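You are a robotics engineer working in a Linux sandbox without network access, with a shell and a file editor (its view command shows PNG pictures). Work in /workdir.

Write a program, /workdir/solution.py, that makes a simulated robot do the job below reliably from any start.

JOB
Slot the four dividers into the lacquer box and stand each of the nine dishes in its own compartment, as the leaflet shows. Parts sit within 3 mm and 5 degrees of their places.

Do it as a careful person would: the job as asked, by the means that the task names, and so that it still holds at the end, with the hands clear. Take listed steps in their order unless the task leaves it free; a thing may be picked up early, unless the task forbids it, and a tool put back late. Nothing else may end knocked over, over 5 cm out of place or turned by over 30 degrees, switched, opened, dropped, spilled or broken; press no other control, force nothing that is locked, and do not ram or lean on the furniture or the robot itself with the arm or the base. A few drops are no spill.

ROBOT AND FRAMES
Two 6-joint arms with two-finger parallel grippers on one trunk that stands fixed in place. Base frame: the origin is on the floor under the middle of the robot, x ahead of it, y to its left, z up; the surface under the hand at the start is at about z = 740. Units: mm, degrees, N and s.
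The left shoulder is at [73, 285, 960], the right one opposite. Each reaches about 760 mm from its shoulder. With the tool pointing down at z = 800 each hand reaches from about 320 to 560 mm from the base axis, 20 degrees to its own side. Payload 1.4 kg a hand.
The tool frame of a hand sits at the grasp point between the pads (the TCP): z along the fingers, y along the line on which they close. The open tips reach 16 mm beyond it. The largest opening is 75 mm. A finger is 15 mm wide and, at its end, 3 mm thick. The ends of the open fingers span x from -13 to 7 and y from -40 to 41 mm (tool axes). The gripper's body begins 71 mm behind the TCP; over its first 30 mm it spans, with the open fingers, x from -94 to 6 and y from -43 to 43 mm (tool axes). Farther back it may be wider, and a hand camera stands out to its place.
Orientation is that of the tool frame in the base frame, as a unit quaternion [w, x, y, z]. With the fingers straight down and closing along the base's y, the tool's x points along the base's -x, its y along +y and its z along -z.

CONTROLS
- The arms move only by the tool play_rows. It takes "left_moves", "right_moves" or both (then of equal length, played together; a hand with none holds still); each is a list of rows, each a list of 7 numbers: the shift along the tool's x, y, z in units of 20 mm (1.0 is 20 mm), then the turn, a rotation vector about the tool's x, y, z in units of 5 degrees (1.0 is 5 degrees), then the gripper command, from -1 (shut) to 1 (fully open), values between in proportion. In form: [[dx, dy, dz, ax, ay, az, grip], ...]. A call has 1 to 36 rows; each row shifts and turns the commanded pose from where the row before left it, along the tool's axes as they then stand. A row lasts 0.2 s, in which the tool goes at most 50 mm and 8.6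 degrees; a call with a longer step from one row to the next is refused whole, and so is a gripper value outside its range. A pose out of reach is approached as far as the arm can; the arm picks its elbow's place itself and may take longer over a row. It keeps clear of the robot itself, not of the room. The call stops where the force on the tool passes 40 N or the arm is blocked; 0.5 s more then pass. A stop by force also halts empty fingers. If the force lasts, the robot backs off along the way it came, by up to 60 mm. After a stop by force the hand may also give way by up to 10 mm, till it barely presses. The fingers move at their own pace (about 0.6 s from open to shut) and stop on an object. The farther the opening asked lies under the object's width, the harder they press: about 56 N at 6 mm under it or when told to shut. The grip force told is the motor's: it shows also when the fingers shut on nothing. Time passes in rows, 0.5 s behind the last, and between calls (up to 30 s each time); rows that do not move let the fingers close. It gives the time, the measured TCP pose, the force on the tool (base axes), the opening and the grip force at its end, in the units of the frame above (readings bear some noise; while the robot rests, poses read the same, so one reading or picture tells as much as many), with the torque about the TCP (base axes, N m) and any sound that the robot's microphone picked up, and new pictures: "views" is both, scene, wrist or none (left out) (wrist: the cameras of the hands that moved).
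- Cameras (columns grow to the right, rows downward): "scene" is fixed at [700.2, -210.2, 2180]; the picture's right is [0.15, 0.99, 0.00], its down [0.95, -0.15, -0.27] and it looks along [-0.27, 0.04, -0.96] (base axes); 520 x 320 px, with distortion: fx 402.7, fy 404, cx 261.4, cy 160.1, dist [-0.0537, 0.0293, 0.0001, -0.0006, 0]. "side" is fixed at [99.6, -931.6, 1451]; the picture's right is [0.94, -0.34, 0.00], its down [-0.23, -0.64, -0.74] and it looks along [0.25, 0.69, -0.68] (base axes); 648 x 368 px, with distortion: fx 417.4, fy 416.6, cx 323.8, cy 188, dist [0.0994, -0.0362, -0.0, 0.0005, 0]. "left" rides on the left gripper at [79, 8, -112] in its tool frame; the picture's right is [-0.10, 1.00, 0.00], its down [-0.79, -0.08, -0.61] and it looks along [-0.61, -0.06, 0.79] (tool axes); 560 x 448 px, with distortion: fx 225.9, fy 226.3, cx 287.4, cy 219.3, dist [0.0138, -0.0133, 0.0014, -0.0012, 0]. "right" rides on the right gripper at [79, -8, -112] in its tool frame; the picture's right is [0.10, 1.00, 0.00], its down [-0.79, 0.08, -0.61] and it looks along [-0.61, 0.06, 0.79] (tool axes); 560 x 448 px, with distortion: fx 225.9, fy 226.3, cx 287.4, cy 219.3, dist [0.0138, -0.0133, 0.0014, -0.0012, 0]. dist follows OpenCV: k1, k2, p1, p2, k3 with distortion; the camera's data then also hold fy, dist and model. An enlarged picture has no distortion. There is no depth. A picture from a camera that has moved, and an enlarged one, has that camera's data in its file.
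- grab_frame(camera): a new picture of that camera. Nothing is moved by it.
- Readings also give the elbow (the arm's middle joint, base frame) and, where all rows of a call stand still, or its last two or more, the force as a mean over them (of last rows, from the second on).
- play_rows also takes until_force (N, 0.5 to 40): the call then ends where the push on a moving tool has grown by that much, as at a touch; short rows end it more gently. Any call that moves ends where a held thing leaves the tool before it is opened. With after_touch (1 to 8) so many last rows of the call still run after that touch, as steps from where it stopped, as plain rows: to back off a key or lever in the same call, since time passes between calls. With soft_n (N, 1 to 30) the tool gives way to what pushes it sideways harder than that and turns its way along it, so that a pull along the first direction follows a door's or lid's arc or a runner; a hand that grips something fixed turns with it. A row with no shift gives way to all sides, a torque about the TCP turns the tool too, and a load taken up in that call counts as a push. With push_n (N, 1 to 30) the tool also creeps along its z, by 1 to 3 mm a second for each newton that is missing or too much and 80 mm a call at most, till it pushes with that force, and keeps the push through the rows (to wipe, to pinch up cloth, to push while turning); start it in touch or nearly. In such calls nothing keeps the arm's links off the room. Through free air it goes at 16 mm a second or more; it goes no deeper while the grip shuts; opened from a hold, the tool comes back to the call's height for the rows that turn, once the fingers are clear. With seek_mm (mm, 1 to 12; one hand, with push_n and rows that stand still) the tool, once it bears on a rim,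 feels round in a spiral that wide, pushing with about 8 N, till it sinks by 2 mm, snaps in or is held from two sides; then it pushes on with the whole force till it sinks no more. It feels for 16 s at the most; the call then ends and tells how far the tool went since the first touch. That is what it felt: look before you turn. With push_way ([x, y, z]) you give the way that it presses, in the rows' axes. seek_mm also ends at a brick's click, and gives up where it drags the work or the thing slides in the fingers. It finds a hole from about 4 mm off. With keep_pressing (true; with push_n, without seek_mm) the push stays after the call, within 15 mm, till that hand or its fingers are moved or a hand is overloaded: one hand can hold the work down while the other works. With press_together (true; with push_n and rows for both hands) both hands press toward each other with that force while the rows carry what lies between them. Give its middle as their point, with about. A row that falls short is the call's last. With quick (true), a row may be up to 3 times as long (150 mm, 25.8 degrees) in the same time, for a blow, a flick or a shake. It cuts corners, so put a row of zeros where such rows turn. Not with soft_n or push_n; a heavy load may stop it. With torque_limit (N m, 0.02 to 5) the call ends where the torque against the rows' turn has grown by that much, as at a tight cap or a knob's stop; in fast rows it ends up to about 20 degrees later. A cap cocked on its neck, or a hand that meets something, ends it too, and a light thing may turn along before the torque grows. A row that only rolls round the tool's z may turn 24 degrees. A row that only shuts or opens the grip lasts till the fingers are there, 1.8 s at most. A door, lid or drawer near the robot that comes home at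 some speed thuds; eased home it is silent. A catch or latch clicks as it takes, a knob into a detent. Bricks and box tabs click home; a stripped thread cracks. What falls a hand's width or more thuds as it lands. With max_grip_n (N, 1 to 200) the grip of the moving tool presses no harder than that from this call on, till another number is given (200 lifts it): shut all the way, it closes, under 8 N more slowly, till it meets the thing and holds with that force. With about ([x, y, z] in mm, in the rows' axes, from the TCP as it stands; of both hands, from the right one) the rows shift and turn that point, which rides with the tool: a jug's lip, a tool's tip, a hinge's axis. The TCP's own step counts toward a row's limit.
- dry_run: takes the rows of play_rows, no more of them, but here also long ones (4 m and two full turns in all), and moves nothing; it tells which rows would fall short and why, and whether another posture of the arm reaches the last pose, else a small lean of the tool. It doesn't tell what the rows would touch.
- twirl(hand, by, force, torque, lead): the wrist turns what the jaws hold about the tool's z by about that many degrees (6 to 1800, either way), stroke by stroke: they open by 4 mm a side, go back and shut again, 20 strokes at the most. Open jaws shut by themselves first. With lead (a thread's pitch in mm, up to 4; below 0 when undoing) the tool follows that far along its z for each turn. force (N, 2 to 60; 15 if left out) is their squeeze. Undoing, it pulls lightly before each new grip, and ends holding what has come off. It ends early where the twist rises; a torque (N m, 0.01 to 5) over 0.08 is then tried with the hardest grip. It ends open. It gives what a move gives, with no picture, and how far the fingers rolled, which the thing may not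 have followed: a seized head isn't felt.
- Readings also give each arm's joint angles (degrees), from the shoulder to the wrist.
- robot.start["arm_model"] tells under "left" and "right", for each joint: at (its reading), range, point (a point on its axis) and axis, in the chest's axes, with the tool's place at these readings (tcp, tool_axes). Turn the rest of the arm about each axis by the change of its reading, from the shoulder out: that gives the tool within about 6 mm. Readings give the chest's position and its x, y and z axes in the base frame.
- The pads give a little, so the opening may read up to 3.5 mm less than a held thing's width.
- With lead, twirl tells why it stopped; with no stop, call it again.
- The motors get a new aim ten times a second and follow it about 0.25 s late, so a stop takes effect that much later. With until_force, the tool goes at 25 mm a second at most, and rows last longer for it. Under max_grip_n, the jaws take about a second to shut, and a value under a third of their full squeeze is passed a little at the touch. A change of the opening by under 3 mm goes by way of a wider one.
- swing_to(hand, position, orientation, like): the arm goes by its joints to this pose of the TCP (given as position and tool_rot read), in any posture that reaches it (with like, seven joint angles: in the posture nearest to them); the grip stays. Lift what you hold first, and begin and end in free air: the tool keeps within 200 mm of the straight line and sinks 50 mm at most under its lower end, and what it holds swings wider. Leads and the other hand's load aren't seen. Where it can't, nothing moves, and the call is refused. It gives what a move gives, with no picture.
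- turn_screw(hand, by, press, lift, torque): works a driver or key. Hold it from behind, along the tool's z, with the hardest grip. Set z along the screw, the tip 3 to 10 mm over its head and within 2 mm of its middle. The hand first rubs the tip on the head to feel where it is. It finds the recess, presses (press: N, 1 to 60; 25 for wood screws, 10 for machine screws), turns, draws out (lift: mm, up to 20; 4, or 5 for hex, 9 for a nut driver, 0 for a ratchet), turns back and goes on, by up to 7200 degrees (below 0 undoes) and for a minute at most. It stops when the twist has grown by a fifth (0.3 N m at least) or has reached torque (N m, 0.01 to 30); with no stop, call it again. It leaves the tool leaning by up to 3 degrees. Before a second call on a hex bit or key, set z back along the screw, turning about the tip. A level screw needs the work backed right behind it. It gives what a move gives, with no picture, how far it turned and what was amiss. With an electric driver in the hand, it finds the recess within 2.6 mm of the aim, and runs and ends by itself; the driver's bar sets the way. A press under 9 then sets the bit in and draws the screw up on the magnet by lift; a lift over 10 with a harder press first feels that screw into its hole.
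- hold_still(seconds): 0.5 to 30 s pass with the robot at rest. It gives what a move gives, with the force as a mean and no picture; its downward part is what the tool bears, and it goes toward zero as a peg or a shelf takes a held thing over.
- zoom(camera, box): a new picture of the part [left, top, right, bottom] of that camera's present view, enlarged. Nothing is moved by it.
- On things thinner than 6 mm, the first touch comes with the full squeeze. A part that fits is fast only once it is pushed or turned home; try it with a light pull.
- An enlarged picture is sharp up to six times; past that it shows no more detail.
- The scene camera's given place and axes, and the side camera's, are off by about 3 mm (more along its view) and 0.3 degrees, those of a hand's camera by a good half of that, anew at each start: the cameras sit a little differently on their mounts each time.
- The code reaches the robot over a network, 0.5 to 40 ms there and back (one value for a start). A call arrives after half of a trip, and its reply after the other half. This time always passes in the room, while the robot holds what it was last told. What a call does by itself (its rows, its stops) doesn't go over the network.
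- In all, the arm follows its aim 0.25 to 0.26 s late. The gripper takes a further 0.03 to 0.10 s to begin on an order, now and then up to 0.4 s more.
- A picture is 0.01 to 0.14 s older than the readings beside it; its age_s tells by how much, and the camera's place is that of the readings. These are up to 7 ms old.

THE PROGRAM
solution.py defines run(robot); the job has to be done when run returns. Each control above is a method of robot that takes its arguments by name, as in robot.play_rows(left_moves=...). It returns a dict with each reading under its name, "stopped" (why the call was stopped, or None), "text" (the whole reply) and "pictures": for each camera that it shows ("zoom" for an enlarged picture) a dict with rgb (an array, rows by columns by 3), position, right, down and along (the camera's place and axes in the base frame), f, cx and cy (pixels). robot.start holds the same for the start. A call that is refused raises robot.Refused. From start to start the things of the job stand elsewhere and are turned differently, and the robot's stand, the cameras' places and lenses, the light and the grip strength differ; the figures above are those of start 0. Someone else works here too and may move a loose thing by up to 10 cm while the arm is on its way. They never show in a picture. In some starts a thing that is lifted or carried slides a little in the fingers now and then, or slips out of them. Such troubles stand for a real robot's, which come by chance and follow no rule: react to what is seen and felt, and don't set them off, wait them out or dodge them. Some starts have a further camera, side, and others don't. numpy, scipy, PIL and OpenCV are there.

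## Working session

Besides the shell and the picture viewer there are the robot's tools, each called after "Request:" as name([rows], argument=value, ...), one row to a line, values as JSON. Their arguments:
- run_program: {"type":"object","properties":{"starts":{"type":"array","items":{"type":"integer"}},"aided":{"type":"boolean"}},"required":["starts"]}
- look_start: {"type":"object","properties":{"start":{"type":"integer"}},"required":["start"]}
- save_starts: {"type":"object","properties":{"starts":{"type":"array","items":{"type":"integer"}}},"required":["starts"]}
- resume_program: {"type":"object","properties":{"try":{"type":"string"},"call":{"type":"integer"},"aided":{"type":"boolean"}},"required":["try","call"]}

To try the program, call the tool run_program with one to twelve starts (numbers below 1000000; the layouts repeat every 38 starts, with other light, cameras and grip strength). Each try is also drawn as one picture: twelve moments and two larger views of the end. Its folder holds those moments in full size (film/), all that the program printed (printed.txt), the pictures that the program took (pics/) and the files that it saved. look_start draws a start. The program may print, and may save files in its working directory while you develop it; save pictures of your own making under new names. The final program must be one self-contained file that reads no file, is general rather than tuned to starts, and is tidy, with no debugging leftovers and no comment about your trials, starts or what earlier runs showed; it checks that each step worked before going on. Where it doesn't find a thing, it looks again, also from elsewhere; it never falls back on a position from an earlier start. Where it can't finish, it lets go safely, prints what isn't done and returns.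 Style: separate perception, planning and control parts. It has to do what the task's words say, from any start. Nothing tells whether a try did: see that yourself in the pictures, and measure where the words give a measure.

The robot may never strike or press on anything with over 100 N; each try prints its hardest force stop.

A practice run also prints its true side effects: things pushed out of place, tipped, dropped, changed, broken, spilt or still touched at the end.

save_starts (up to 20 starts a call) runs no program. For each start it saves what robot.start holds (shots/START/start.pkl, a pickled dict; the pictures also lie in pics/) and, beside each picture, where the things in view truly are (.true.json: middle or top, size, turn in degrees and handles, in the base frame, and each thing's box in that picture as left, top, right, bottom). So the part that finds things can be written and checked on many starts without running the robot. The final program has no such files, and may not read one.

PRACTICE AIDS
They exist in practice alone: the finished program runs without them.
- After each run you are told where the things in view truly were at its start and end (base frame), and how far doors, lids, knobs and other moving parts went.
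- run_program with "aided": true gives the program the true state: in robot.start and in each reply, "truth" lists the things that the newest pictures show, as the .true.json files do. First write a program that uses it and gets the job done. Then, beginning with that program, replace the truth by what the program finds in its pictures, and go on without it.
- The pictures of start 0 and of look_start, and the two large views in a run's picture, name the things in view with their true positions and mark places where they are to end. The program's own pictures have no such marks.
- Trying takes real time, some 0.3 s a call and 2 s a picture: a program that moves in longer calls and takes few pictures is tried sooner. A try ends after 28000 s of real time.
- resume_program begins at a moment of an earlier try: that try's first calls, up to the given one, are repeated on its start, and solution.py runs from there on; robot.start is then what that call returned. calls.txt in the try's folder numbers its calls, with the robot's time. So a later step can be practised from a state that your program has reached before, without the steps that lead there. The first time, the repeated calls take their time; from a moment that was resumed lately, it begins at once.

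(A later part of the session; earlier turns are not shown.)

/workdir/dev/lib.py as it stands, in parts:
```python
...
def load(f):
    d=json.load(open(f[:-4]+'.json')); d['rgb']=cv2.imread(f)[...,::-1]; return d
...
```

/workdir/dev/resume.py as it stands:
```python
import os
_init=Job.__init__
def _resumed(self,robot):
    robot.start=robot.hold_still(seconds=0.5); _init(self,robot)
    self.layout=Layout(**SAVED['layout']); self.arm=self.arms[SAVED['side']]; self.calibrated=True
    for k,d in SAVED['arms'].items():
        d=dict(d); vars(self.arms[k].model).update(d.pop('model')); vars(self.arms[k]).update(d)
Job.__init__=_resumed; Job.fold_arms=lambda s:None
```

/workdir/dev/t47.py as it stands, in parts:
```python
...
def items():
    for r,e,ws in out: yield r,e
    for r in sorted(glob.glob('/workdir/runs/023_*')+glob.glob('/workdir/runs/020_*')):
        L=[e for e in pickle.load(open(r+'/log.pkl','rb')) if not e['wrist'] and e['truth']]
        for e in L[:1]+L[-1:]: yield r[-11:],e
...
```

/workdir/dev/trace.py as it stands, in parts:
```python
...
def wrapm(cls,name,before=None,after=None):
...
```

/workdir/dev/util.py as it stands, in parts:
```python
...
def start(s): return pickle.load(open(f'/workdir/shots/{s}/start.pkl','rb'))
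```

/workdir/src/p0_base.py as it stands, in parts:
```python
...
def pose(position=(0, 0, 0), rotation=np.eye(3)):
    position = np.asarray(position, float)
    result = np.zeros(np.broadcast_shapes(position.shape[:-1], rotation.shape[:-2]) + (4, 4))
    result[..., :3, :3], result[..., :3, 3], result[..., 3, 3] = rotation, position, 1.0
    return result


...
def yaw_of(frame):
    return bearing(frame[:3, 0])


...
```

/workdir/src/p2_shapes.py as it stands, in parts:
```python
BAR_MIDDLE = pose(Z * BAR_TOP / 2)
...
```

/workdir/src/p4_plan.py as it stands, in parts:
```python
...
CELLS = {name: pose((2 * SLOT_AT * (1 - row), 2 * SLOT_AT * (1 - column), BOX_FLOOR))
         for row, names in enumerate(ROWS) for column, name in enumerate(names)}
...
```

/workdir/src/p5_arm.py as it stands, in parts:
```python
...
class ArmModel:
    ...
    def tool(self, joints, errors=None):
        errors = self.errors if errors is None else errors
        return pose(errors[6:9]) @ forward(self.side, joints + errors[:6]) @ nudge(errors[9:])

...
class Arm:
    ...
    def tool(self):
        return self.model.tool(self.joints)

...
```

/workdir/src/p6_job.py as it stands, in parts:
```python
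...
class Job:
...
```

```bash
cd /workdir; awk '/FETCH_BAR black c257/,/SEARCH_BAR black c490/' runs/054_start176/printed.txt | cut -c1-170 | tr -s ' ' | head -230
```

```text
FETCH_BAR black c257
 PLAN spin 0 left lean 15 cost 1.6 firm 1 yaw 0 at [-69. 0. 17.] via None
 #75 c259 bar 0.95/166 [-0.27 3.47 -1.98 0.01 0.04 -0.54]
 #76 c261 bar 0.94/223 [ 0.27 0.01 -0. 0. -0. 0.48]
 step [-0.08 4.34 2.71 -6.71 0.31 0.47] miss [-0.89 0.02 -1.42 -0.12 0.25 -0.09] F [-2. -0. -0.]
 step [ 0.12 2.99 1.05 -4.13 -0.12 -0.07] miss [-0.18 0.64 -0.62 -0.21 0.15 -0.07] F [ 2. 0. -0.]
 #77 c264 bar 1.00/128 [ 0.26 -0.62 -0. 0. 0. -0.11]
 grip 0 -> 4.1
 step [-0.07 -1.64 -0.6 2.33 -0.01 0.01] miss [-0.35 -0.59 -1.79 -0.02 0.09 -0.06] F [ 1. 1. -1.]
 step [-0.19 -5.44 -2.94 8.18 0.33 0.47] miss [ 1.19 0.13 1.01 -0.07 0.1 -0.34] F [-0. 2. 0.]
DELIVER_BAR black c268
 #79 c272 bar 0.75/48 [-1.34 0.31 -0.24 -0.6 -0.47 0.54]
 #79 c272 bar 1.00/50 [-2.65 0.2 -3.93 -0.05 4.42 0.24]
 #79 c272 bar 1.00/50 [-2.78 0.21 -4.21 -0.03 -1.53 0.22]
 #79 c272 bar 1.00/50 [-2.63 0.18 -3.38 -0.11 9.29 0.23]
 #79 c272 bar 1.00/51 [-2.06 0.09 -1.42 0. -0.42 0.23]
 #79 c272 bar 1.00/51 [-2.71 0.08 -1.67 0.01 -6.62 0.18]
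 #78 c271 box 0.88/503 [ 0.22 -0.1 -0.15 -0.07 -0.12 0.31]
 step [ -1.86 -3.33 12.38 -13.7 5.92 0.08] miss [-0.1 -0.19 -0.99 0.23 -0.07 0.1 ] F [ 2. -2. 1.]
 #80 c274 box 0.87/501 [-0.19 -0.6 0.08 0.06 0.03 -0. ]
 step [-0.03 0.74 0.02 -1.19 -0. 0.1 ] miss [ 2.41 -2.17 5.07 -0.06 -0.38 0.2 ] F [-2. 2. 1.]
 step [-0.55 0.57 -0.43 0.38 1.31 0.21] miss [ 7.1 -1.83 5.45 1.1 -0.95 0.12] F [-1. 0. -0.]
 #81 c277 box 0.89/492 [ 1.22 -0.74 -0.24 0.03 0.15 0.05]
 step [ 0.69 -1.11 0. 1.21 -1.83 -0.39] miss [ 0.79 0.77 -1.62 0.13 0.26 0.08] F [-0. -1. -0.]
 INSERTED False
 #83 c282 bar 1.00/50 [ 0.22 0.45 -0.17 -0. 0.06 0.27]
 #83 c282 bar 1.00/50 [ 0.92 0.36 -1.76 -0. 1.11 0.24]
 #83 c282 bar 1.00/50 [ 0.91 0.37 -1.99 0.01 -5.23 0.24]
 #83 c282 bar 1.00/50 [ 0.89 0.35 -1.32 -0.05 6.11 0.26]
 #83 c282 bar 1.00/52 [ 1.47 0.23 0.72 -0.01 -3.44 0.19]
 #83 c282 bar 1.00/52 [ 1. 0.2 -0.02 -0.04 -8.96 0.12]
 #82 c281 box 0.88/522 [-0.01 -0.21 -0.08 -0.07 -0.13 0.32]
 step [-0.75 -0.07 5.73 -7.99 2.69 0.12] miss [ 1.37 -0.68 3.38 0.02 -0.12 0.15] F [-0. 0. 0.]
 step [-0.03 0.47 -0.13 0.09 -0.01 -0. ] miss [ 0.2 -0.06 0.32 0.33 0.18 0.09] F [ 0. -1. -1.]
 #84 c285 box 0.88/506 [ 0.1 -0.86 -0.19 0.12 -0.01 0.01]
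 step [ 0.09 0.19 0.13 -0.57 0.01 -0. ] miss [1.87 0.37 1.1 0.27 0.01 0.23] F [ 1. -1. 0.]
 step [-0.15 0.3 -0.02 0.08 0.02 -0.01] miss [ 0.01 0.55 -1.1 0.54 0.25 0.06] F [ 1. -1. 0.]
 #85 c288 box 0.88/497 [ 0.03 0.52 0.3 -0.08 0.05 -0.06]
 step [ 0.07 0.4 -0.02 -0.83 0.18 0.02] miss [ 3.52 -1.24 4.94 0.27 -0.24 0.13] F [ 1. -0. 1.]
 step [-0.99 0.58 -0.29 0.52 1.72 0.87] miss [ 7. -2.35 4.65 1.67 -0.92 0.32] F [0. 1. 1.]
 #86 c291 box 0.89/490 [ 1.39 -1. -0.38 0.16 0.17 0.16]
 step [ 0.48 -1.35 0.04 1.41 -1.82 -0.58] miss [-0.58 -0.11 -0.63 0.83 0.28 0.03] F [ 0. -0. 0.]
 INSERTED False
 #88 c296 bar 1.00/50 [ 0.12 0.44 -0.18 0.01 0.09 0.27]
 #88 c296 bar 1.00/50 [ 0.77 0.36 -1.66 0. 1.1 0.25]
 #88 c296 bar 1.00/50 [ 0.8 0.36 -1.95 0.01 -5.29 0.24]
 #88 c296 bar 1.00/50 [ 0.71 0.36 -1.17 -0.05 6.1 0.26]
 #88 c296 bar 1.00/52 [ 1.37 0.22 0.76 -0. -3.48 0.18]
 #88 c296 bar 1.00/52 [ 0.84 0.19 0.13 -0.04 -8.94 0.1 ]
 #87 c295 box 0.88/519 [-0.09 0.23 0.31 -0.06 -0.1 0.23]
 step [-1.1 -0.22 6.7 -8.5 2.89 0.49] miss [-0.7 -0.42 0.26 0.25 0.13 0.23] F [0. 0. 1.]
 #89 c298 box 0.87/502 [ 0.3 -1.09 -0.55 0.09 0.01 0.11]
 step [ 0.01 0.5 -0.02 -0.11 -0.12 -0.19] miss [-1.12 1.4 -0.83 0.54 0.45 0.15] F [-1. 2. -1.]
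 step [ 0.1 0. 0.35 -0.67 0.02 -0.11] miss [ 0.14 1.39 -2.35 0.36 0.22 0.16] F [-2. 2. -0.]
 step [-0.1 -0.11 0.01 0.12 -0.01 -0. ] miss [-0.62 1.03 -1.49 0.36 0.24 0.05] F [-2. 2. -1.]
 step [ 0.17 -0.16 -0.01 0.07 -0.39 -0.08] miss [-0.32 1.02 -0.09 0.06 0.45 0.05] F [ 0. -1. -0.]
 #90 c303 box 0.87/493 [-1.15 1.23 0.55 -0.08 0.02 -0.19]
 step [-0.05 -0.01 0.1 -0.3 0.42 0.07] miss [-0.33 -0.05 -0.53 0.17 -0.01 -0.02] F [-2. 2. -1.]
 #91 c305 box 0.88/497 [ 0.55 -0.21 0.06 0.02 0.05 -0.01]
 step [-0.01 0.53 0.13 -0.98 0.06 0.02] miss [ 2.5 -1.31 3.93 -0.01 -0.32 0.01] F [-0. -2. 0.]
 step [-0.66 0.48 -0.22 0.19 1.3 0.7 ] miss [ 5.4 -2.35 4.21 0.92 -0.94 0.3 ] F [-2. 2. 0.]
 #92 c308 box 0.89/489 [ 1.12 -1.19 -0.55 0.1 0.05 0.15]
 step [-0.24 1.38 -0.51 -0.4 0.92 -0.01] miss [ 7.82 -0.8 6.66 1.9 -1.33 0.4 ] F [0. 0. 2.]
 step [ 1.49 0.07 -0.31 0.2 -3.69 -0.79] miss [ 4.98 -0.18 9.89 -0.28 -2.05 0.3 ] F [-2. 0. 3.]
 #93 c311 box 0.91/433 [-0.74 0.83 0.75 -0.03 0.11 -0.18]
 step [-0.32 -2.31 -0.2 2.3 0.9 -0.11] miss [ 0.48 1.01 -0.42 0.23 0.36 -0.09] F [ 1. -2. 0.]
 INSERTED False
PUT_ASIDE
 step [ -0.1 6.82 3.52 -10.4 0.11 0.07] miss [ 1.06 0.92 -0.13 0.02 0.06 0.13] F [2. 0. 0.]
 step [-0.13 0.08 0.1 -0.28 0.09 0.03] miss [ 1.28 0.24 9.22 0.1 -0.03 0.06] F [-1. -0. 6.]
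 grip 14.0 -> 13.6
 step [-0.01 -6.58 -3.93 10.18 0. 0.08] miss [-2.32 0.74 -0.19 -0.15 -0.12 -0.2 ] F [-2. 0. -1.]
TROUBLE c317 the black divider does not go into its slot [449. 281. 829.] 13.6
Setback: the black divider does not go into its slot
SURVEY #94 c330 box [467.79 -91.61] -0.6 bars 1 + 3 dishes 9 placed 0 leaflet True
INSPECT_BAR black c330
 #95 c332 box 0.92/503 [ 0.57 0.71 1.49 -0.29 0.19 0.29]
 #95 c332 bar 0.09/226 [ 0.44 -0.08 -0.01 -0.02 0.01 -0.01]
 #95 c332 bar 0.22/209 [ 2.15 -0.18 0.07 -1.14 -0.31 -0.55]
 #95 c332 bar 0.10/220 [ 2.29 -0.34 -2.3 -0.11 1.68 0.27]
 #95 c332 bar 0.16/222 [ 4.89 0.3 -2.8 -1.25 3.71 -0.8 ]
 #96 c334 box 0.81/528 [-0.64 -1.61 -2.31 0.01 -0.06 -0.05]
 #96 c334 box 0.81/528 [-0.67 -1.61 -2.21 0. -0.06 -0.05]
 #96 c334 box 0.81/528 [ 4.95 -1.07 0.63 0.59 0.38 0.21]
 #96 c334 bar 0.12/214 [-0.06 -0.09 -0.3 0.18 0.01 0.01]
 #96 c334 bar 0.17/218 [-0.45 -0.42 -1.79 -1. 1.58 0.11]
 #96 c334 bar 0.09/175 [-0.09 -1.54 -2.71 0.58 1.24 -0.49]
 #96 c334 bar 0.13/171 [-0.02 -0.48 -0.25 -0.47 1.8 -0.78]
 #97 c336 box 0.91/525 [ 0.43 0.32 1.28 -0.45 0.12 0.45]
 #97 c336 bar 0.19/145 [-0.13 -0.05 -0.1 -0.18 -0.02 -0.07]
 #97 c336 bar 0.19/156 [-1.27 0.76 -4.29 0.51 1.78 -0.45]
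 #97 c336 bar 0.21/132 [ 2.94 0.03 -2.08 -0.62 3.77 -0.29]
 #97 c336 bar 0.15/111 [ 2.19 1.96 -1.96 -0.04 0.25 0.02]
FETCH_BAR black c336
 PLAN spin 0 left lean 10 cost 2.7 firm 1 yaw 0 at [-69. 0. 17.] via None
 #98 c338 bar 0.91/187 [ 0.48 -2.82 10.52 -0.1 0.23 0.61]
 #99 c340 bar 0.96/207 [ 1.29 5.09 -0.21 0.42 -0.08 -1.46]
 step [ 0.72 3.57 2.97 -6.61 -0.01 -2.28] miss [ 0.36 -0.17 -0.54 -0.15 -0.06 0.09] F [-1. 0. -1.]
 step [ 0.08 2.81 1.17 -3.53 0.01 -0.28] miss [-0.56 0.65 -0.67 -0.1 0.38 -0.1 ] F [-1. 0. 0.]
 #100 c343 bar 0.94/124 [-5.04 -1.83 -1.22 -6.69 -1.34 -0.29]
 step [ 2.67 -1.6 3.83 -3.69 -7. -1.72] miss [ 0.22 0.12 -0.07 0.06 -0.07 -0.09] F [ 0. 0. -0.]
 #101 c345 bar 0.99/121 [-0.87 0.05 -0.01 0. -0. -0.1 ]
 grip 0 -> 3.8
 step [-0.03 -1.48 -0.82 2.59 -0.1 -0.02] miss [-1.04 -0.48 -1.61 -0.12 0.28 -0.03] F [-0. 1. 0.]
 step [-0. -4.72 -3.53 8.18 0.28 0.02] miss [-0.23 0.37 0.59 -0.15 0.14 -0.02] F [1. 1. 0.]
DELIVER_BAR black c349
 #103 c353 bar 1.00/50 [ 0.45 0.54 -0.29 -0.17 -3.12 0. ]
 #103 c353 bar 1.00/52 [ 1.65 0.42 -3.41 -0.16 -2.19 0.1 ]
 #103 c353 bar 1.00/50 [ 1.69 0.43 -3.61 -0.15 -8.5 0.11]
 #103 c353 bar 1.00/52 [ 1.62 0.42 -3.3 -0.16 3.39 0.1 ]
 #103 c353 bar 1.00/52 [ 1.92 0.33 -1.04 -0.21 -7.44 0.13]
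 #103 c353 bar 0.98/50 [ 1.55 0.33 -1.61 -0.25 -12.43 0.09]
 #102 c352 box 0.90/464 [-0.34 0.88 0.39 -0.14 -0.02 0.32]
 step [-0.06 2.09 2.41 -3.78 0.3 -0.29] miss [-1.28 0.86 -1.88 0.48 0.26 -0.06] F [-2. 2. -0.]
 #104 c355 box 0.87/408 [ 0.25 -0.7 -0.03 0.03 0. -0.11]
 step [ 0.04 -0.09 0.09 -0.71 -0.21 0.19] miss [ 1.14 -1.12 1.03 -0.13 -0.11 0.08] F [ 3. -3. 1.]
 step [-0.11 0.26 -0.04 0.06 0.11 0. ] miss [-0.04 -0.86 -0.77 0.13 0.01 -0.03] F [ 3. -4. 1.]
 step [ 0.04 0.05 -0.16 0.32 0.16 -0.01] miss [ 0.01 0.29 -0.46 0.39 0.05 0. ] F [ 1. -0. -1.]
 #105 c359 box 0.88/408 [ 0.37 -0.08 -0.03 -0.05 -0.04 0.08]
 step [-0.01 0.28 -0.14 -0.33 -0.09 -0.08] miss [ 1.98 -0.81 6.68 0.15 0.02 -0.01] F [-2. 1. 1.]
 step [-0.71 0.99 -0.48 0.04 1.52 0.59] miss [ 5.96 -1.41 3.1 1.52 -0.64 -0.04] F [ 2. -2. 2.]
 #106 c362 box 0.87/376 [ 1.32 -1.26 -0.53 0.02 0.14 0.16]
 step [ 0.58 -1. -0.08 1.22 -1.7 -0.58] miss [-0.47 1.24 -3.5 0.49 0.51 -0.01] F [ 2. -2. -0.]
 INSERTED False
 #108 c367 bar 1.00/50 [ 0.16 0.52 -0.29 -0.13 -1.58 0.01]
 #108 c367 bar 1.00/52 [ 1.14 0.43 -3.27 -0.11 -0.71 0.11]
 #108 c367 bar 1.00/52 [ 1.22 0.44 -3.54 -0.11 -7.14 0.14]
 #108 c367 bar 0.85/61 [ 1.12 0.42 -3.23 -0.12 4.93 0.11]
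 #108 c367 bar 1.00/52 [ 1.39 0.33 -0.83 -0.13 -6.27 0.14]
 #108 c367 bar 0.98/52 [ 1.12 0.32 -1.52 -0.23 -11.3 0.11]
 #107 c366 box 0.91/445 [ 0.75 0.21 0.27 -0.09 -0.02 0.4 ]
 step [-0.47 -1.1 7.58 -7.43 1.41 -0.27] miss [ 0.19 0.38 0.26 0.13 -0.12 -0.14] F [ 0. -0. -0.]
 #109 c369 box 0.88/411 [ 0.31 -0.53 -0.17 -0.06 0.05 -0.01]
 step [-0.02 0.25 0.03 -0.5 -0.29 0.29] miss [ 0.81 -1.4 0.93 -0.32 -0.14 0.1 ] F [ 2. -2. -0.]
 step [-0.04 0.14 -0.22 0.7 0.17 -0.01] miss [-0.95 0.58 1.15 0.22 0.2 0.04] F [-5. 4. -0.]
 step [ 0.14 -0.16 -0.2 -0.33 0. 0.02] miss [ 2.32 -0.83 2.72 -0.24 -0.31 0.22] F [ 4. -4. 0.]
 step [ 0.1 0.53 -0.27 0.13 -0.5 -0.41] miss [ 0.97 -0.18 0.11 -0.3 0.32 -0.13] F [-0. 0. 0.]
 #110 c374 box 0.88/402 [-1.27 0.8 0.03 -0.02 -0.02 -0.18]
 step [ 0.02 0.68 -0.33 -0.43 0.63 0.09] miss [ 3.17 -0.42 3.96 0.11 -0.15 -0.14] F [-1. -1. 1.]
 step [-0.74 0.69 -0.56 0.45 1.38 0.8 ] miss [ 7.93 -1.38 3.24 1.4 -0.68 -0.02] F [-0. 0. 1.]
 #111 c377 box 0.86/376 [ 1.86 -0.93 0.11 0.06 0.19 0.16]
 step [ 0.32 -1.11 -0.12 1.49 -1.41 -0.48] miss [ 0.66 0.44 -1.47 0.65 0.29 -0.11] F [ 2. -2. 0.]
 INSERTED False
 #113 c382 bar 1.00/61 [ 0.23 0.54 -0.32 -0.1 -0.21 0.06]
 #113 c382 bar 1.00/61 [ 1.1 0.4 -3.18 -0.11 0.19 0.11]
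 #113 c382 bar 1.00/52 [ 1.16 0.4 -3.38 -0.11 -6.73 0.14]
 #113 c382 bar 1.00/61 [ 1.07 0.4 -3.1 -0.12 6.18 0.11]
 #113 c382 bar 1.00/52 [ 1.32 0.28 -0.69 -0.12 -6.03 0.13]
 #113 c382 bar 0.98/52 [ 1.04 0.28 -1.24 -0.22 -11.29 0.12]
 #112 c381 box 0.91/451 [ 0.08 0.58 0.42 -0.07 -0.06 0.34]
 step [-0.46 -1. 8.73 -7.86 1.06 -0.01] miss [-1.18 1.42 -3.25 0.26 0.22 0.09] F [-4. 4. -0.]
 step [ 0.11 -0.4 0.5 -0.51 0.06 -0. ] miss [ 0.4 1.45 -2.52 0.03 -0.12 0.22] F [ 5. -3. 0.]
 step [-0.12 -0. -0.01 -0.11 -0.39 -0.41] miss [-0.83 0.15 -2.19 -0.3 0.06 -0.33] F [ 4. -4. -1.]
 step [ 0.02 -0.22 0.46 -0.24 0.39 0.2 ] miss [-0.32 1.28 -2.68 -0.03 -0.2 -0.09] F [ 5. -5. -1.]
 step [ 0.07 -0.2 0.02 0.03 -0.3 0.01] miss [-0.22 0.63 -0.92 -0.35 -0.11 -0.02] F [-3. 3. -1.]
 #114 c388 box 0.88/402 [ 0.46 -0.35 0.27 -0.04 0.08 -0.03]
 step [ 0.02 0.45 0.02 -0.51 -0.4 -0.08] miss [ 0.01 -0.3 -1.23 -0.7 0.05 -0.15] F [-2. 3. 0.]
 #115 c390 box 0.87/396 [ 0.07 0.08 -0.12 0.03 0.05 0.05]
 step [ 0.09 0.51 0.14 -0.85 0.19 0.08] miss [ 2.98 -0.63 2.23 -0.67 -0.27 0.09] F [-2. 1. 1.]
 step [-0.7 0.79 -0.92 0.78 1.42 0.51] miss [ 5.64 -0.9 2.36 0.72 -0.77 -0.03] F [-0. 1. 1.]
 #116 c393 box 0.86/355 [ 1.18 -1.34 -0.6 -0.06 0.03 0.04]
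 step [-0.22 0.47 -0.12 -0.29 0.36 0.31] miss [ 7.14 -0.75 9.6 0.92 -1.02 0.12] F [-2. 2. 4.]
 step [ 1.5 0.44 -0.68 0.39 -3.78 -1.32] miss [ 4.08 0.08 13.43 -1.57 -1.65 0.02] F [1. 0. 3.]
 #117 c396 box 0.86/345 [-0.98 0.71 0.48 -0. 0.02 -0.12]
 step [-0.85 -1.83 0.09 1.7 2.33 0.61] miss [-1. 1.24 -2.11 0.03 0.04 -0.15] F [ 1. -1. -0.]
 INSERTED False
PUT_ASIDE
 step [ 0.08 3.89 3.11 -7.4 -0.32 -0.09] miss [ 2.31 0.01 10.77 -0.29 -0.3 -0.01] F [4. 0. 5.]
 step [-0.07 0.13 -0.19 0.19 0.01 -0.01] miss [ 2.25 -0.53 10.44 -0.28 -0.17 -0.1 ] F [-2. 0. 2.]
 step [ 0. 0.36 -0.51 0.43 0.07 0.02] miss [ 2.44 -0.28 9.63 -0.21 0.12 -0.07] F [-4. 1. 2.]
 step [-0.05 0.29 -0.44 0.37 0.01 0.09] miss [ 2.67 -0.58 9.07 -0.21 0.34 -0.02] F [-4. 1. 2.]
 step [ 0.02 -0.8 1.39 -1.42 0.01 0.1 ] miss [ 2.68 -0.31 10.08 -0.2 -0.5 0.1 ] F [1. 1. 5.]
 step [-0.08 0.04 0.04 -0.09 0.09 -0.01] miss [ 2.67 -0.68 19.63 -0.11 -0.5 0.02] F [-2. -0. 8.]
 grip 14.0 -> 13.9
 step [-0.01 -4.29 -3.42 7.91 0.1 0.21] miss [-0.69 0.24 -0.03 -0.22 -0.18 -0.13] F [-2. -0. -1.]
TROUBLE c406 the black divider does not go into its slot [449. 280. 826.] 13.9
Setback: the black divider does not go into its slot
SURVEY #118 c419 box [467.9 -91.67] -0.6 bars 0 + 3 dishes 9 placed 0 leaflet True
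INSPECT_BAR black c419
 #119 c421 box 0.99/500 [ 0.16 -0.23 1.33 -0.1 0.34 0.44]
 #119 c421 bar 0.09/223 [ 0.36 -0.2 -0.02 0.03 0.01 -0.03]
 #119 c421 bar 0.17/220 [ 0.27 0.26 0.36 -1.16 -0.94 -0.6 ]
 #119 c421 bar 0.10/220 [ 2.22 -0.61 -1.88 0.56 1.3 0.13]
 #119 c421 bar 0.18/220 [ 4.55 1.04 -5.75 -0.91 3.1 -1.4 ]
 #120 c423 box 0.80/533 [-0.47 -1.7 -1.7 0. 0.09 -0.07]
 #120 c423 box 0.80/533 [-0.49 -1.7 -1.61 0. 0.08 -0.08]
 #120 c423 box 0.80/533 [ 5.13 -1.17 1.24 0.59 0.53 0.18]
 #120 c423 bar 0.17/225 [-0.13 -0.18 -0.59 0.33 0.03 0.01]
 #120 c423 bar 0.15/226 [-0.29 0.86 -1.2 -0.46 1.52 -0.43]
 #120 c423 bar 0.10/183 [-0.46 -0.29 -1.96 0.66 1.07 -0.18]
 #120 c423 bar 0.14/187 [ 0.08 0.28 -2.2 0.8 0.16 -0.36]
 #121 c425 box 0.91/525 [-0.63 0.76 1.41 -0.29 0.2 0.29]
 #121 c425 bar 0.20/155 [-0.44 0.02 -0.22 -0.24 -0.01 -0.05]
 #121 c425 bar 0.25/148 [-4.72 0.21 1.89 -0.29 -1.15 0.36]
 #121 c425 bar 0.18/138 [ 3.72 0.38 -3.85 -0.17 0.43 -0.2 ]
 #121 c425 bar 0.16/122 [ 0.25 1.01 -2.32 -0.15 0.49 -0.12]
SEARCH_BAR black c425
EXAMINE_STRIPS black c436
 FALLEN #123 black [522. 306. 755.5] -2 (array([523.26, 310.66, 745.75]), np.float64(-2.7), 94)
FETCH_FALLEN_BAR black c438
 PLAN fallen spin 0 left lean 10 cost 1.4 firm 1 yaw 0 at [-1.39 5.38 11.5 ] via None
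 #124 c440 bar 1.00/98 [-0.52 -1.25 -1.49 -2.82 0.05 -0.34]
 step [ 0.27 4.43 3.35 -6.88 -0.01 0.01] miss [ 1.11 -0.3 3.58 0.08 0.45 -0.07] F [-0. 1. -0.]
 step [-0.12 0.05 -0.54 0.79 0. -0.13] miss [ 1.26 -1.25 1.71 0.11 0.76 0.18] F [-3. -1. -0.]
 step [-0.01 -0.06 -0.48 0.29 0.51 0.2 ] miss [-0.79 0.29 -0.43 -0.41 0.54 -0.01] F [0. 0. 1.]
 step [ 0.09 1.31 1. -2.7 -0.69 -0.38] miss [-3.01 -0.81 -5.47 0.24 0.11 0.28] F [3. 0. 3.]
 grip 0 -> 26.1
 grip 34.0 -> 34.2
TROUBLE c446 the fingers missed the black divider [523. 312. 759.] 34.2
Setback: the fingers missed the black divider
SURVEY #125 c459 box [467.9 -91.67] -0.6 bars 0 + 3 dishes 9 placed 0 leaflet True
SEARCH_BAR black c459
EXAMINE_STRIPS black c469
 FALLEN #127 black [522. 306. 755.5] -2 (array([523.18, 311.33, 745.49]), np.float64(-2.9), 93)
FETCH_FALLEN_BAR black c471
 PLAN fallen spin 0 left lean 20 cost 2.9 firm 1 yaw 0 at [-2.74 5.02 11.5 ] via None
 #128 c473 bar 1.00/170 [ 0.37 -2. -0.64 -1.36 0.2 -0.08]
 step [ 0.03 5.91 0.01 -4.99 -0.11 0.12] miss [-2.01 -0.15 0.5 0.05 1.02 0.06] F [ 0. -0. -1.]
 step [ 0.01 0.57 2.44 -3.99 0.02 0. ] miss [-3.78 -0.07 -6.63 -0.03 0.04 0.07] F [-0. 0. 6.]
 grip 0 -> 26.1
 grip 34.0 -> 34.2
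TROUBLE c477 the fingers missed the black divider [520. 311. 758.] 34.2
Setback: the fingers missed the black divider
SURVEY #129 c490 box [467.9 -91.67] -0.6 bars 0 + 3 dishes 9 placed 0 leaflet True
SEARCH_BAR black c490
```

```bash
cd /workdir; for f in runs/0[3-5]*/printed.txt; do awk -v f=$f '/FETCH_FALLEN_BAR/{k=$2;on=1} on&&/grip 0 ->/{printf "%s %s %s\n", f,k,$4; on=0}' $f; done | sed 's#runs/##; s#/printed.txt##' | awk '{a[$1" "$2]=a[$1" "$2]" "$3} END{for(k in a) print k, a[k]}' | sort; ls shots | head -50
```

```text
052_start0 plain  21.8
052_start15 black  4.5 4.5 4.5 22.0
052_start2 plain  22.2
052_start3 plain  22.0
053_start0 plain  21.8
053_start17 plain  21.9
053_start22 plain  7.0 6.7
053_start3 black  6.8 6.8 7.0
053_start3 plain  22.1
053_start39 plain  4.2 7.0
053_start42 black  22.0
053_start42 plain  22.0
054_start176 black  26.1 26.1 26.1 26.1 26.1 26.4 26.1 26.1 26.1 26.1 26.1 26.1 26.1 26.1 26.4 26.1 26.1
0
1
10
11
12
13
14
15
16
17
18
19
2
20
21
22
23
24
25
26
27
28
29
3
30
31
32
33
34
35
36
37
4
5
6
7
8
9
```

Request:
save_starts(starts=[176,183])

```text
shots/176: start.pkl, pics/000_scene.true.json, pics/000_right.true.json, pics/000_left.true.json, pics/000_side.true.json
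shots/183: start.pkl, pics/000_scene.true.json, pics/000_right.true.json, pics/000_left.true.json, pics/000_side.true.json
```

```bash
cd /workdir; python3 - <<'E'
import json,glob
for s in (176,183,24,0):
    T=json.load(open(f'shots/{s}/pics/000_scene.true.json'))
    T=T if isinstance(T,list) else T.get('things',T)
    print(s)
    for t in T:
        if 'dish' not in t['name'] or 'prawn' in t['name']: print('  ',{k:v for k,v in t.items() if k not in('box',)})
E
python3 - <<'E'
import json,glob,collections
C=collections.defaultdict(list)
for f in glob.glob('/workdir/shots/*/pics/000_scene.true.json'):
    T=json.load(open(f)); T=T if isinstance(T,list) else T.get('things',T)
    for t in T:
        if 'divider' in t['name'] or 'box' in t['name']: C[(t['name'][:13],tuple(t['size']))].append(int(f.split('/')[3]))
for k in sorted(C): print(k,len(C[k]),sorted(set(C[k]))[:12])
E
```

```text
176
   {'name': 'lacquer box', 'centre': [466.0, -95.0, 755.0], 'size': [246.0, 246.0, 30.0], 'yaw': -91.0, 'tilt': 0, 'foot_top_z': [740.0, 770.0]}
   {'name': 'plain divider', 'centre': [503.0, 222.0, 755.0], 'size': [237.0, 5.0, 23.0], 'yaw': -3.0, 'tilt': 0, 'foot_top_z': [744.0, 767.0]}
   {'name': 'black divider', 'centre': [505.0, 271.0, 755.0], 'size': [237.0, 5.0, 23.0], 'yaw': -3.0, 'tilt': 0, 'foot_top_z': [744.0, 767.0]}
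   {'name': 'plain divider', 'centre': [498.0, 122.0, 755.0], 'size': [237.0, 5.0, 23.0], 'yaw': -3.0, 'tilt': 0, 'foot_top_z': [744.0, 767.0]}
   {'name': 'black divider', 'centre': [500.0, 172.0, 755.0], 'size': [237.0, 5.0, 23.0], 'yaw': -3.0, 'tilt': 0, 'foot_top_z': [744.0, 767.0]}
   {'name': 'prawn dish', 'centre': [330.0, -316.0, 762.0], 'size': [51.0, 51.0, 40.0], 'yaw': 117.0, 'tilt': 5, 'foot_top_z': [739.0, 785.0]}
   {'name': 'serving tray', 'centre': [515.0, -375.0, 746.0], 'size': [250.0, 320.0, 12.0], 'yaw': -90.0, 'tilt': 0, 'foot_top_z': [740.0, 752.0]}
   {'name': 'divider tray', 'centre': [501.0, 197.0, 746.0], 'size': [250.0, 320.0, 13.0], 'yaw': -93.0, 'tilt': 0, 'foot_top_z': [740.0, 753.0]}
183
   {'name': 'lacquer box', 'centre': [311.0, 13.0, 755.0], 'size': [246.0, 246.0, 30.0], 'yaw': -88.0, 'tilt': 0, 'foot_top_z': [740.0, 770.0]}
   {'name': 'plain divider', 'centre': [348.0, 312.0, 755.0], 'size': [237.0, 5.0, 23.0], 'yaw': -1.0, 'tilt': 0, 'foot_top_z': [744.0, 767.0]}
   {'name': 'black divider', 'centre': [348.0, 362.0, 755.0], 'size': [237.0, 5.0, 23.0], 'yaw': -1.0, 'tilt': 0, 'foot_top_z': [744.0, 767.0]}
   {'name': 'plain divider', 'centre': [346.0, 212.0, 755.0], 'size': [237.0, 5.0, 23.0], 'yaw': -1.0, 'tilt': 0, 'foot_top_z': [744.0, 767.0]}
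   {'name': 'black divider', 'centre': [347.0, 262.0, 755.0], 'size': [237.0, 5.0, 23.0], 'yaw': -1.0, 'tilt': 0, 'foot_top_z': [744.0, 767.0]}
   {'name': 'prawn dish', 'centre': [248.0, -194.0, 764.0], 'size': [51.0, 51.0, 40.0], 'yaw': 180.0, 'tilt': 0, 'foot_top_z': [744.0, 784.0]}
   {'name': 'divider tray', 'centre': [347.0, 287.0, 746.0], 'size': [250.0, 320.0, 13.0], 'yaw': -91.0, 'tilt': 0, 'foot_top_z': [740.0, 753.0]}
   {'name': 'serving tray', 'centre': [365.0, -275.0, 746.0], 'size': [250.0, 320.0, 12.0], 'yaw': -90.0, 'tilt': 0, 'foot_top_z': [740.0, 752.0]}
24
   {'name': 'lacquer box', 'centre': [466.0, -95.0, 755.0], 'size': [246.0, 246.0, 30.0], 'yaw': -91.0, 'tilt': 0, 'foot_top_z': [740.0, 770.0]}
   {'name': 'plain divider', 'centre': [503.0, 222.0, 755.0], 'size': [237.0, 5.0, 23.0], 'yaw': -3.0, 'tilt': 0, 'foot_top_z': [744.0, 767.0]}
   {'name': 'black divider', 'centre': [505.0, 272.0, 755.0], 'size': [237.0, 5.0, 23.0], 'yaw': -3.0, 'tilt': 0, 'foot_top_z': [744.0, 767.0]}
   {'name': 'plain divider', 'centre': [498.0, 122.0, 755.0], 'size': [237.0, 5.0, 23.0], 'yaw': -3.0, 'tilt': 0, 'foot_top_z': [744.0, 767.0]}
   {'name': 'black divider', 'centre': [500.0, 172.0, 755.0], 'size': [237.0, 5.0, 23.0], 'yaw': -3.0, 'tilt': 0, 'foot_top_z': [744.0, 767.0]}
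   {'name': 'prawn dish', 'centre': [330.0, -316.0, 762.0], 'size': [51.0, 51.0, 40.0], 'yaw': 117.0, 'tilt': 5, 'foot_top_z': [739.0, 785.0]}
   {'name': 'divider tray', 'centre': [501.0, 197.0, 746.0], 'size': [250.0, 320.0, 13.0], 'yaw': -93.0, 'tilt': 0, 'foot_top_z': [740.0, 753.0]}
   {'name': 'serving tray', 'centre': [515.0, -375.0, 746.0], 'size': [250.0, 320.0, 12.0], 'yaw': -90.0, 'tilt': 0, 'foot_top_z': [740.0, 752.0]}
0
   {'name': 'lacquer box', 'centre': [368.0, -85.0, 755.0], 'size': [246.0, 246.0, 30.0], 'yaw': -87.0, 'tilt': 0, 'foot_top_z': [740.0, 770.0]}
   {'name': 'plain divider', 'centre': [404.0, 218.0, 755.0], 'size': [237.0, 5.0, 23.0], 'yaw': 3.0, 'tilt': 0, 'foot_top_z': [744.0, 767.0]}
   {'name': 'black divider', 'centre': [402.0, 268.0, 755.0], 'size': [237.0, 5.0, 23.0], 'yaw': 3.0, 'tilt': 0, 'foot_top_z': [744.0, 767.0]}
   {'name': 'plain divider', 'centre': [410.0, 118.0, 755.0], 'size': [237.0, 5.0, 23.0], 'yaw': 3.0, 'tilt': 0, 'foot_top_z': [744.0, 767.0]}
   {'name': 'black divider', 'centre': [407.0, 168.0, 755.0], 'size': [237.0, 5.0, 23.0], 'yaw': 3.0, 'tilt': 0, 'foot_top_z': [744.0, 767.0]}
   {'name': 'prawn dish', 'centre': [315.0, -293.0, 764.0], 'size': [51.0, 51.0, 40.0], 'yaw': 58.0, 'tilt': 0, 'foot_top_z': [744.0, 784.0]}
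   {'name': 'divider tray', 'centre': [406.0, 193.0, 746.0], 'size': [250.0, 320.0, 13.0], 'yaw': -87.0, 'tilt': 0, 'foot_top_z': [740.0, 753.0]}
   {'name': 'serving tray', 'centre': [415.0, -375.0, 746.0], 'size': [250.0, 320.0, 12.0], 'yaw': -90.0, 'tilt': 0, 'foot_top_z': [740.0, 752.0]}
('black divider', (237.0, 5.0, 23.0)) 80 [0, 1, 2, 3, 4, 5, 6, 7, 8, 9, 10, 11]
('divider tray', (250.0, 320.0, 13.0)) 40 [0, 1, 2, 3, 4, 5, 6, 7, 8, 9, 10, 11]
('lacquer box', (246.0, 246.0, 30.0)) 40 [0, 1, 2, 3, 4, 5, 6, 7, 8, 9, 10, 11]
('plain divider', (237.0, 5.0, 23.0)) 80 [0, 1, 2, 3, 4, 5, 6, 7, 8, 9, 10, 11]
```

```bash
cd /workdir/dev; cat show.py; python3 show.py 054_start176 123,124,79,78 1.3
```

```text
# show.py run idx,idx,... [scale] [x0,y0,x1,y1] [nomarks]
from lib import *
L=runlog(sys.argv[1]); sc=float(sys.argv[3]) if len(sys.argv)>3 else 1
b=[int(int(x)*sc) for x in (sys.argv[4] if len(sys.argv)>4 else '0,0,560,330').split(',')]
ims=[]
for i in map(int,sys.argv[2].split(',')):
    im=np.ascontiguousarray(shown(L[i],sc,len(sys.argv)<6)[b[1]:b[3],b[0]:b[2]]); cv2.putText(im,str(i),(3,15),0,.5,(255,255,255)); ims.append(im)
cv2.imwrite('/workdir/dev/a.png',mont(ims,max(1,min(len(ims),1700//ims[0].shape[1]))))
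```

View /workdir/dev/a.png

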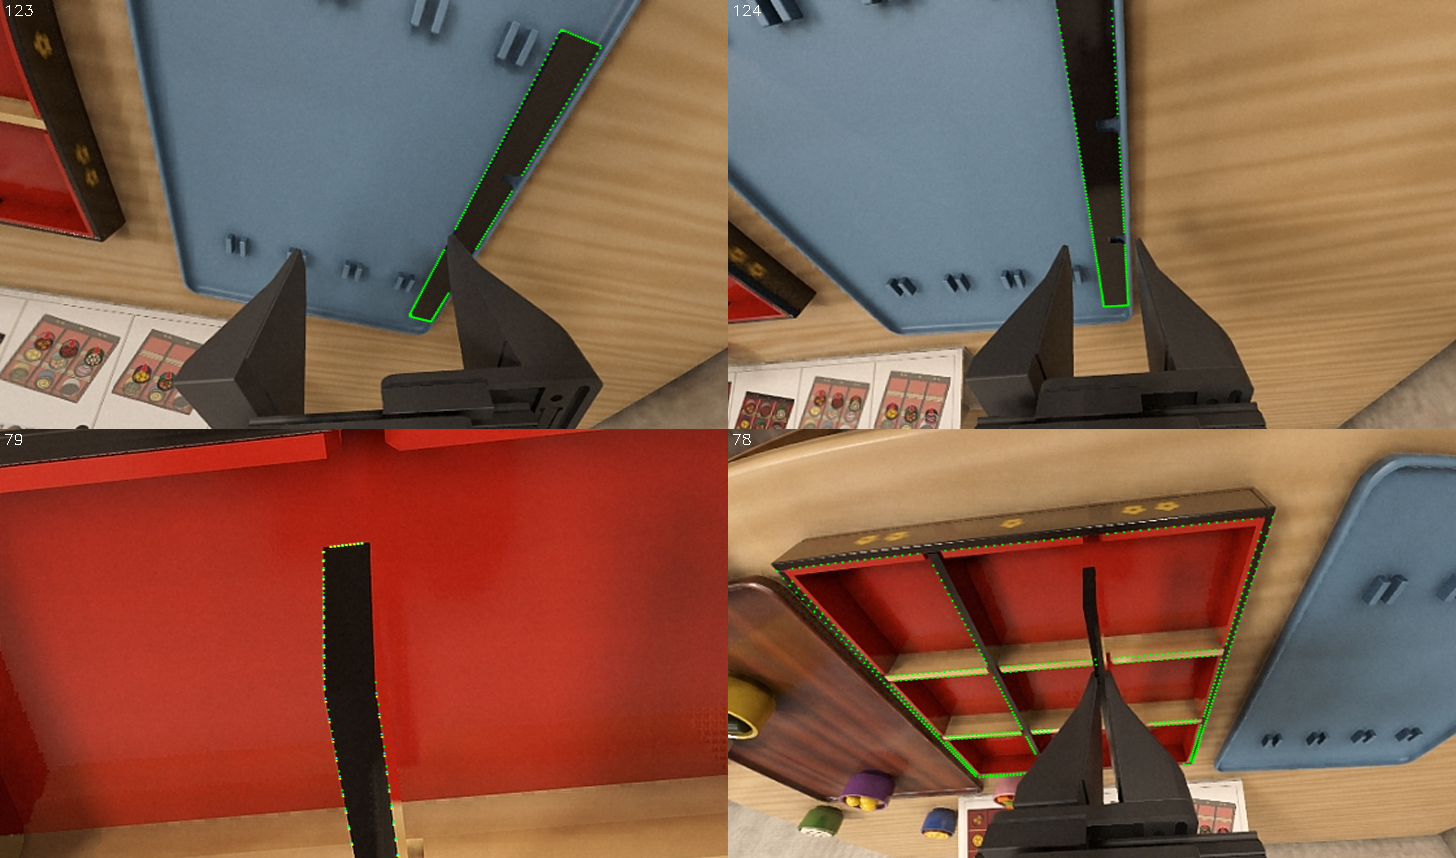

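```bash
cd /workdir; cat >> dev/trace.py <<'E'
def _tb(s,tag):
    if not s.load or s.load.name in CELLS: return
    b=s.arm.tool@s.load.pose@BAR_MIDDLE; T=[t for t in STATE['truth'] if 'divider' in t['name'] and 'tray' not in t['name']]
    if T:
        t=min(T,key=lambda t:np.linalg.norm(b[:3,3]-t['centre'])); print(' HELD',tag,b[:3,3],'slope %.1f yaw %.1f'%(np.degrees(np.arcsin(b[2,0])),yaw_of(b)),'true',t['centre'],t['tilt'],t['yaw'],t['foot_top_z'],[q['centre'] for q in STATE['truth'] if 'lacq' in q['name']],s.layout.box[:3,3])
wrapm(Job,'sight_held_bar',before=lambda s,*a:_tb(s,'before'),after=lambda s,*a:_tb(s,'after'))
def _tr(s,r,*a):
    if s.load and s.load.name not in CELLS and s.robot.start.get('truth'):
        s.robot.grab_frame(camera=s.arm.side); _tb(s,'travel')
wrapm(Job,'travel',after=_tr)
E
cat > /tmp/only.py <<'E'
Job.dish_step=lambda s:(_ for _ in ()).throw(SystemError('stop'))
E
cp /tmp/only.py dev/onlybars.py; cat dev/build.py; python3 dev/build.py trace onlybars
```

```text
import glob,sys,pickle,base64
def part(a):
    if '@' in a:
        run,call=a.split('@'); d=pickle.load(open(f'/workdir/runs/{run}/saves.pkl','rb'))[int(call)]
        return "import base64\nSAVED=pickle.loads(base64.b64decode(%r))\n"%base64.b64encode(pickle.dumps(d))+open('/workdir/dev/resume.py').read()
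    return open('/workdir/dev/'+a+'.py').read()
parts=[open(f).read() for f in sorted(glob.glob('/workdir/src/p*.py'))]+[part(a) for a in sys.argv[1:]]
open('/workdir/solution.py','w').write('\n\n\n'.join(p.strip('\n') for p in parts)+'\n')
compile(open('/workdir/solution.py').read(),'solution.py','exec')
```

Request:
run_program(starts=[176], aided=true)

```text
start 176: the program ran to its end; ended at 378 s after 205 calls; force stops 0; side effects: none; picture: runs/056_start176/film.png
truly, at the start (base frame, mm): lacquer box middle [466.0, -95.0, 755.0], turned -91.0 degrees; plain divider middle [503.0, 222.0, 755.0], turned -3.0 degrees; black divider middle [505.0, 271.0, 755.0], turned -3.0 degrees; plain divider middle [498.0, 122.0, 755.0], turned -3.0 degrees; black divider middle [500.0, 172.0, 755.0], turned -3.0 degrees; black bean dish middle [490.0, -471.0, 764.0], turned 160.0 degrees; egg roll dish middle [765.0, -367.0, 760.0], turned -79.0 degrees; kelp roll dish middle [442.0, -367.0, 764.0], turned -102.0 degrees; fish cake dish middle [522.0, -560.0, 760.0], turned -122.0 degrees; prawn dish middle [330.0, -316.0, 762.0], turned 117.0 degrees; chestnut dish middle [615.0, -375.0, 764.0], turned 95.0 degrees; lotus root dish middle [727.0, -547.0, 760.0], turned 29.0 degrees; salmon roe dish middle [371.0, -576.0, 760.0], turned -89.0 degrees; carrot dish middle [649.0, -198.0, 760.0], turned -17.0 degrees; serving tray middle [515.0, -375.0, 746.0], turned -90.0 degrees; divider tray middle [501.0, 197.0, 746.0], turned -93.0 degrees
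truly, at the end (base frame, mm): lacquer box middle [466.0, -95.0, 755.0], turned -91.0 degrees; plain divider middle [427.0, -95.0, 758.0], turned -91.0 degrees; black divider middle [465.0, -135.0, 758.0], turned -1.0 degrees; plain divider middle [506.0, -96.0, 758.0], turned 89.0 degrees; black divider middle [466.0, -56.0, 758.0], turned -1.0 degrees; black bean dish middle [490.0, -471.0, 764.0], turned 160.0 degrees; egg roll dish middle [765.0, -367.0, 760.0], turned -79.0 degrees; kelp roll dish middle [442.0, -367.0, 764.0], turned -102.0 degrees; fish cake dish middle [522.0, -560.0, 760.0], turned -122.0 degrees; prawn dish middle [330.0, -316.0, 762.0], turned 117.0 degrees; chestnut dish middle [615.0, -375.0, 764.0], turned 95.0 degrees; lotus root dish middle [727.0, -547.0, 760.0], turned 29.0 degrees; salmon roe dish middle [371.0, -576.0, 760.0], turned -89.0 degrees; carrot dish middle [649.0, -198.0, 760.0], turned -17.0 degrees; divider tray middle [501.0, 197.0, 746.0], turned -93.0 degrees; lacquer box leaflet middle [795.0, -95.0, 873.0], turned -90.0 degrees
```

```bash
cd /workdir; grep -E 'HELD|INSERTED|FETCH|PLAN|PUT' runs/056_start176/printed.txt | cut -c1-150 | tr -s ' '
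```

```text
FETCH_BAR plain c63
 PLAN spin 0 left lean 35 cost 5.8 firm 1 yaw 0 at [-69. 0. 17.] via None
 PLAN spin 0 right lean 30 cost 5.2 firm 1 yaw 0 at [-62. 0. 17.] via None
 HELD travel [491.47 126.38 839.17] slope 13.9 yaw -2.8 true [491.0, 121.0, 837.0] 14 -3.0 [797.0, 877.0] [[466.0, -95.0, 755.0], [795.0, -95.0, 873.0
 HELD travel [506.02 -98.58 844.6 ] slope 13.9 yaw 89.4 true [505.0, -102.0, 845.0] 14 89.0 [805.0, 885.0] [[466.0, -95.0, 755.0], [795.0, -95.0, 873.
 HELD travel [505.85 -91.65 816.74] slope 0.1 yaw 89.4 true [504.0, -95.0, 817.0] 1 89.0 [805.0, 830.0] [[466.0, -95.0, 755.0], [795.0, -95.0, 873.0]]
 HELD before [505.85 -91.65 816.74] slope 0.1 yaw 89.4 true [504.0, -95.0, 817.0] 1 89.0 [805.0, 830.0] [[466.0, -95.0, 755.0], [795.0, -95.0, 873.0]]
 HELD after [505.57 -91.88 816.53] slope 0.1 yaw 89.4 true [504.0, -95.0, 817.0] 1 89.0 [805.0, 830.0] [[466.0, -95.0, 755.0], [795.0, -95.0, 873.0]] 
 INSERTED True
FETCH_BAR plain c98
 PLAN spin 0 left lean 15 cost 1.4 firm 1 yaw 0 at [-62. 0. 17.] via None
 HELD travel [496.95 228.02 839.43] slope 14.1 yaw -2.6 true [496.0, 222.0, 841.0] 14 -3.0 [801.0, 882.0] [[466.0, -95.0, 755.0]] [467.78 -91.56 740. 
 HELD travel [429.22 -84.13 842.47] slope 13.8 yaw -90.4 true [427.0, -89.0, 840.0] 11 -90.0 [806.0, 873.0] [[466.0, -95.0, 755.0], [795.0, -95.0, 873
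 HELD travel [428.97 -90.76 815.86] slope -0.0 yaw -90.3 true [427.0, -95.0, 812.0] 3 -90.0 [794.0, 830.0] [[466.0, -95.0, 755.0], [795.0, -95.0, 873.
 HELD before [428.97 -90.76 815.86] slope -0.0 yaw -90.3 true [427.0, -95.0, 812.0] 3 -90.0 [794.0, 830.0] [[466.0, -95.0, 755.0], [795.0, -95.0, 873.
 HELD after [429.3 -90.33 812.31] slope -3.1 yaw -90.2 true [427.0, -95.0, 812.0] 3 -90.0 [794.0, 830.0] [[466.0, -95.0, 755.0], [795.0, -95.0, 873.0
 INSERTED True
FETCH_BAR black c135
 PLAN spin 0 left lean 30 cost 4.3 firm 1 yaw 0 at [-69. 0. 17.] via None
 PLAN spin 0 left lean 30 cost 4.3 firm 1 yaw 0 at [-69. 0. 17.] via None
 HELD travel [497.41 278.97 839.68] slope 14.3 yaw -2.3 true [497.0, 272.0, 841.0] 14 -3.0 [801.0, 882.0] [[466.0, -95.0, 755.0]] [467.78 -91.56 740. 
 HELD travel [ 458.6 -130.13 842.38] slope 14.1 yaw -0.6 true [459.0, -132.0, 839.0] 13 -1.0 [800.0, 877.0] [[466.0, -95.0, 755.0]] [467.78 -91.56 7
 HELD travel [ 464.67 -130.65 814.11] slope -0.2 yaw -0.7 true [464.0, -134.0, 810.0] 1 -1.0 [797.0, 824.0] [[466.0, -95.0, 755.0]] [467.78 -91.56 74
 HELD before [ 464.67 -130.65 814.11] slope -0.2 yaw -0.7 true [464.0, -134.0, 810.0] 1 -1.0 [797.0, 824.0] [[466.0, -95.0, 755.0]] [467.78 -91.56 74
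 HELD after [ 464.59 -130.24 814.02] slope -0.3 yaw -0.6 true [464.0, -134.0, 810.0] 1 -1.0 [797.0, 824.0] [[466.0, -95.0, 755.0]] [467.78 -91.56 740
 INSERTED True
FETCH_BAR black c168
 PLAN spin 0 left lean 15 cost 1.6 firm 1 yaw 0 at [-69. 0. 17.] via None
 HELD travel [493.72 176.75 839.29] slope 14.1 yaw -2.8 true [492.0, 171.0, 841.0] 14 -3.0 [801.0, 880.0] [[466.0, -95.0, 755.0]] [467.78 -91.56 740. 
 HELD travel [459.45 -51.9 842.97] slope 13.8 yaw -0.6 true [459.0, -54.0, 841.0] 13 -1.0 [803.0, 880.0] [[466.0, -95.0, 755.0]] [467.78 -91.56 740. 
 HELD travel [466.99 -52.52 815.34] slope -0.2 yaw -0.8 true [466.0, -56.0, 814.0] 1 -1.0 [801.0, 826.0] [[466.0, -95.0, 755.0]] [467.78 -91.56 740. 
 HELD before [466.99 -52.52 815.34] slope -0.2 yaw -0.8 true [466.0, -56.0, 814.0] 1 -1.0 [801.0, 826.0] [[466.0, -95.0, 755.0]] [467.78 -91.56 740. 
 HELD after [466.97 -52.16 814.93] slope -0.6 yaw -0.7 true [466.0, -56.0, 814.0] 1 -1.0 [801.0, 826.0] [[466.0, -95.0, 755.0]] [467.78 -91.56 740. ]
 INSERTED True
```

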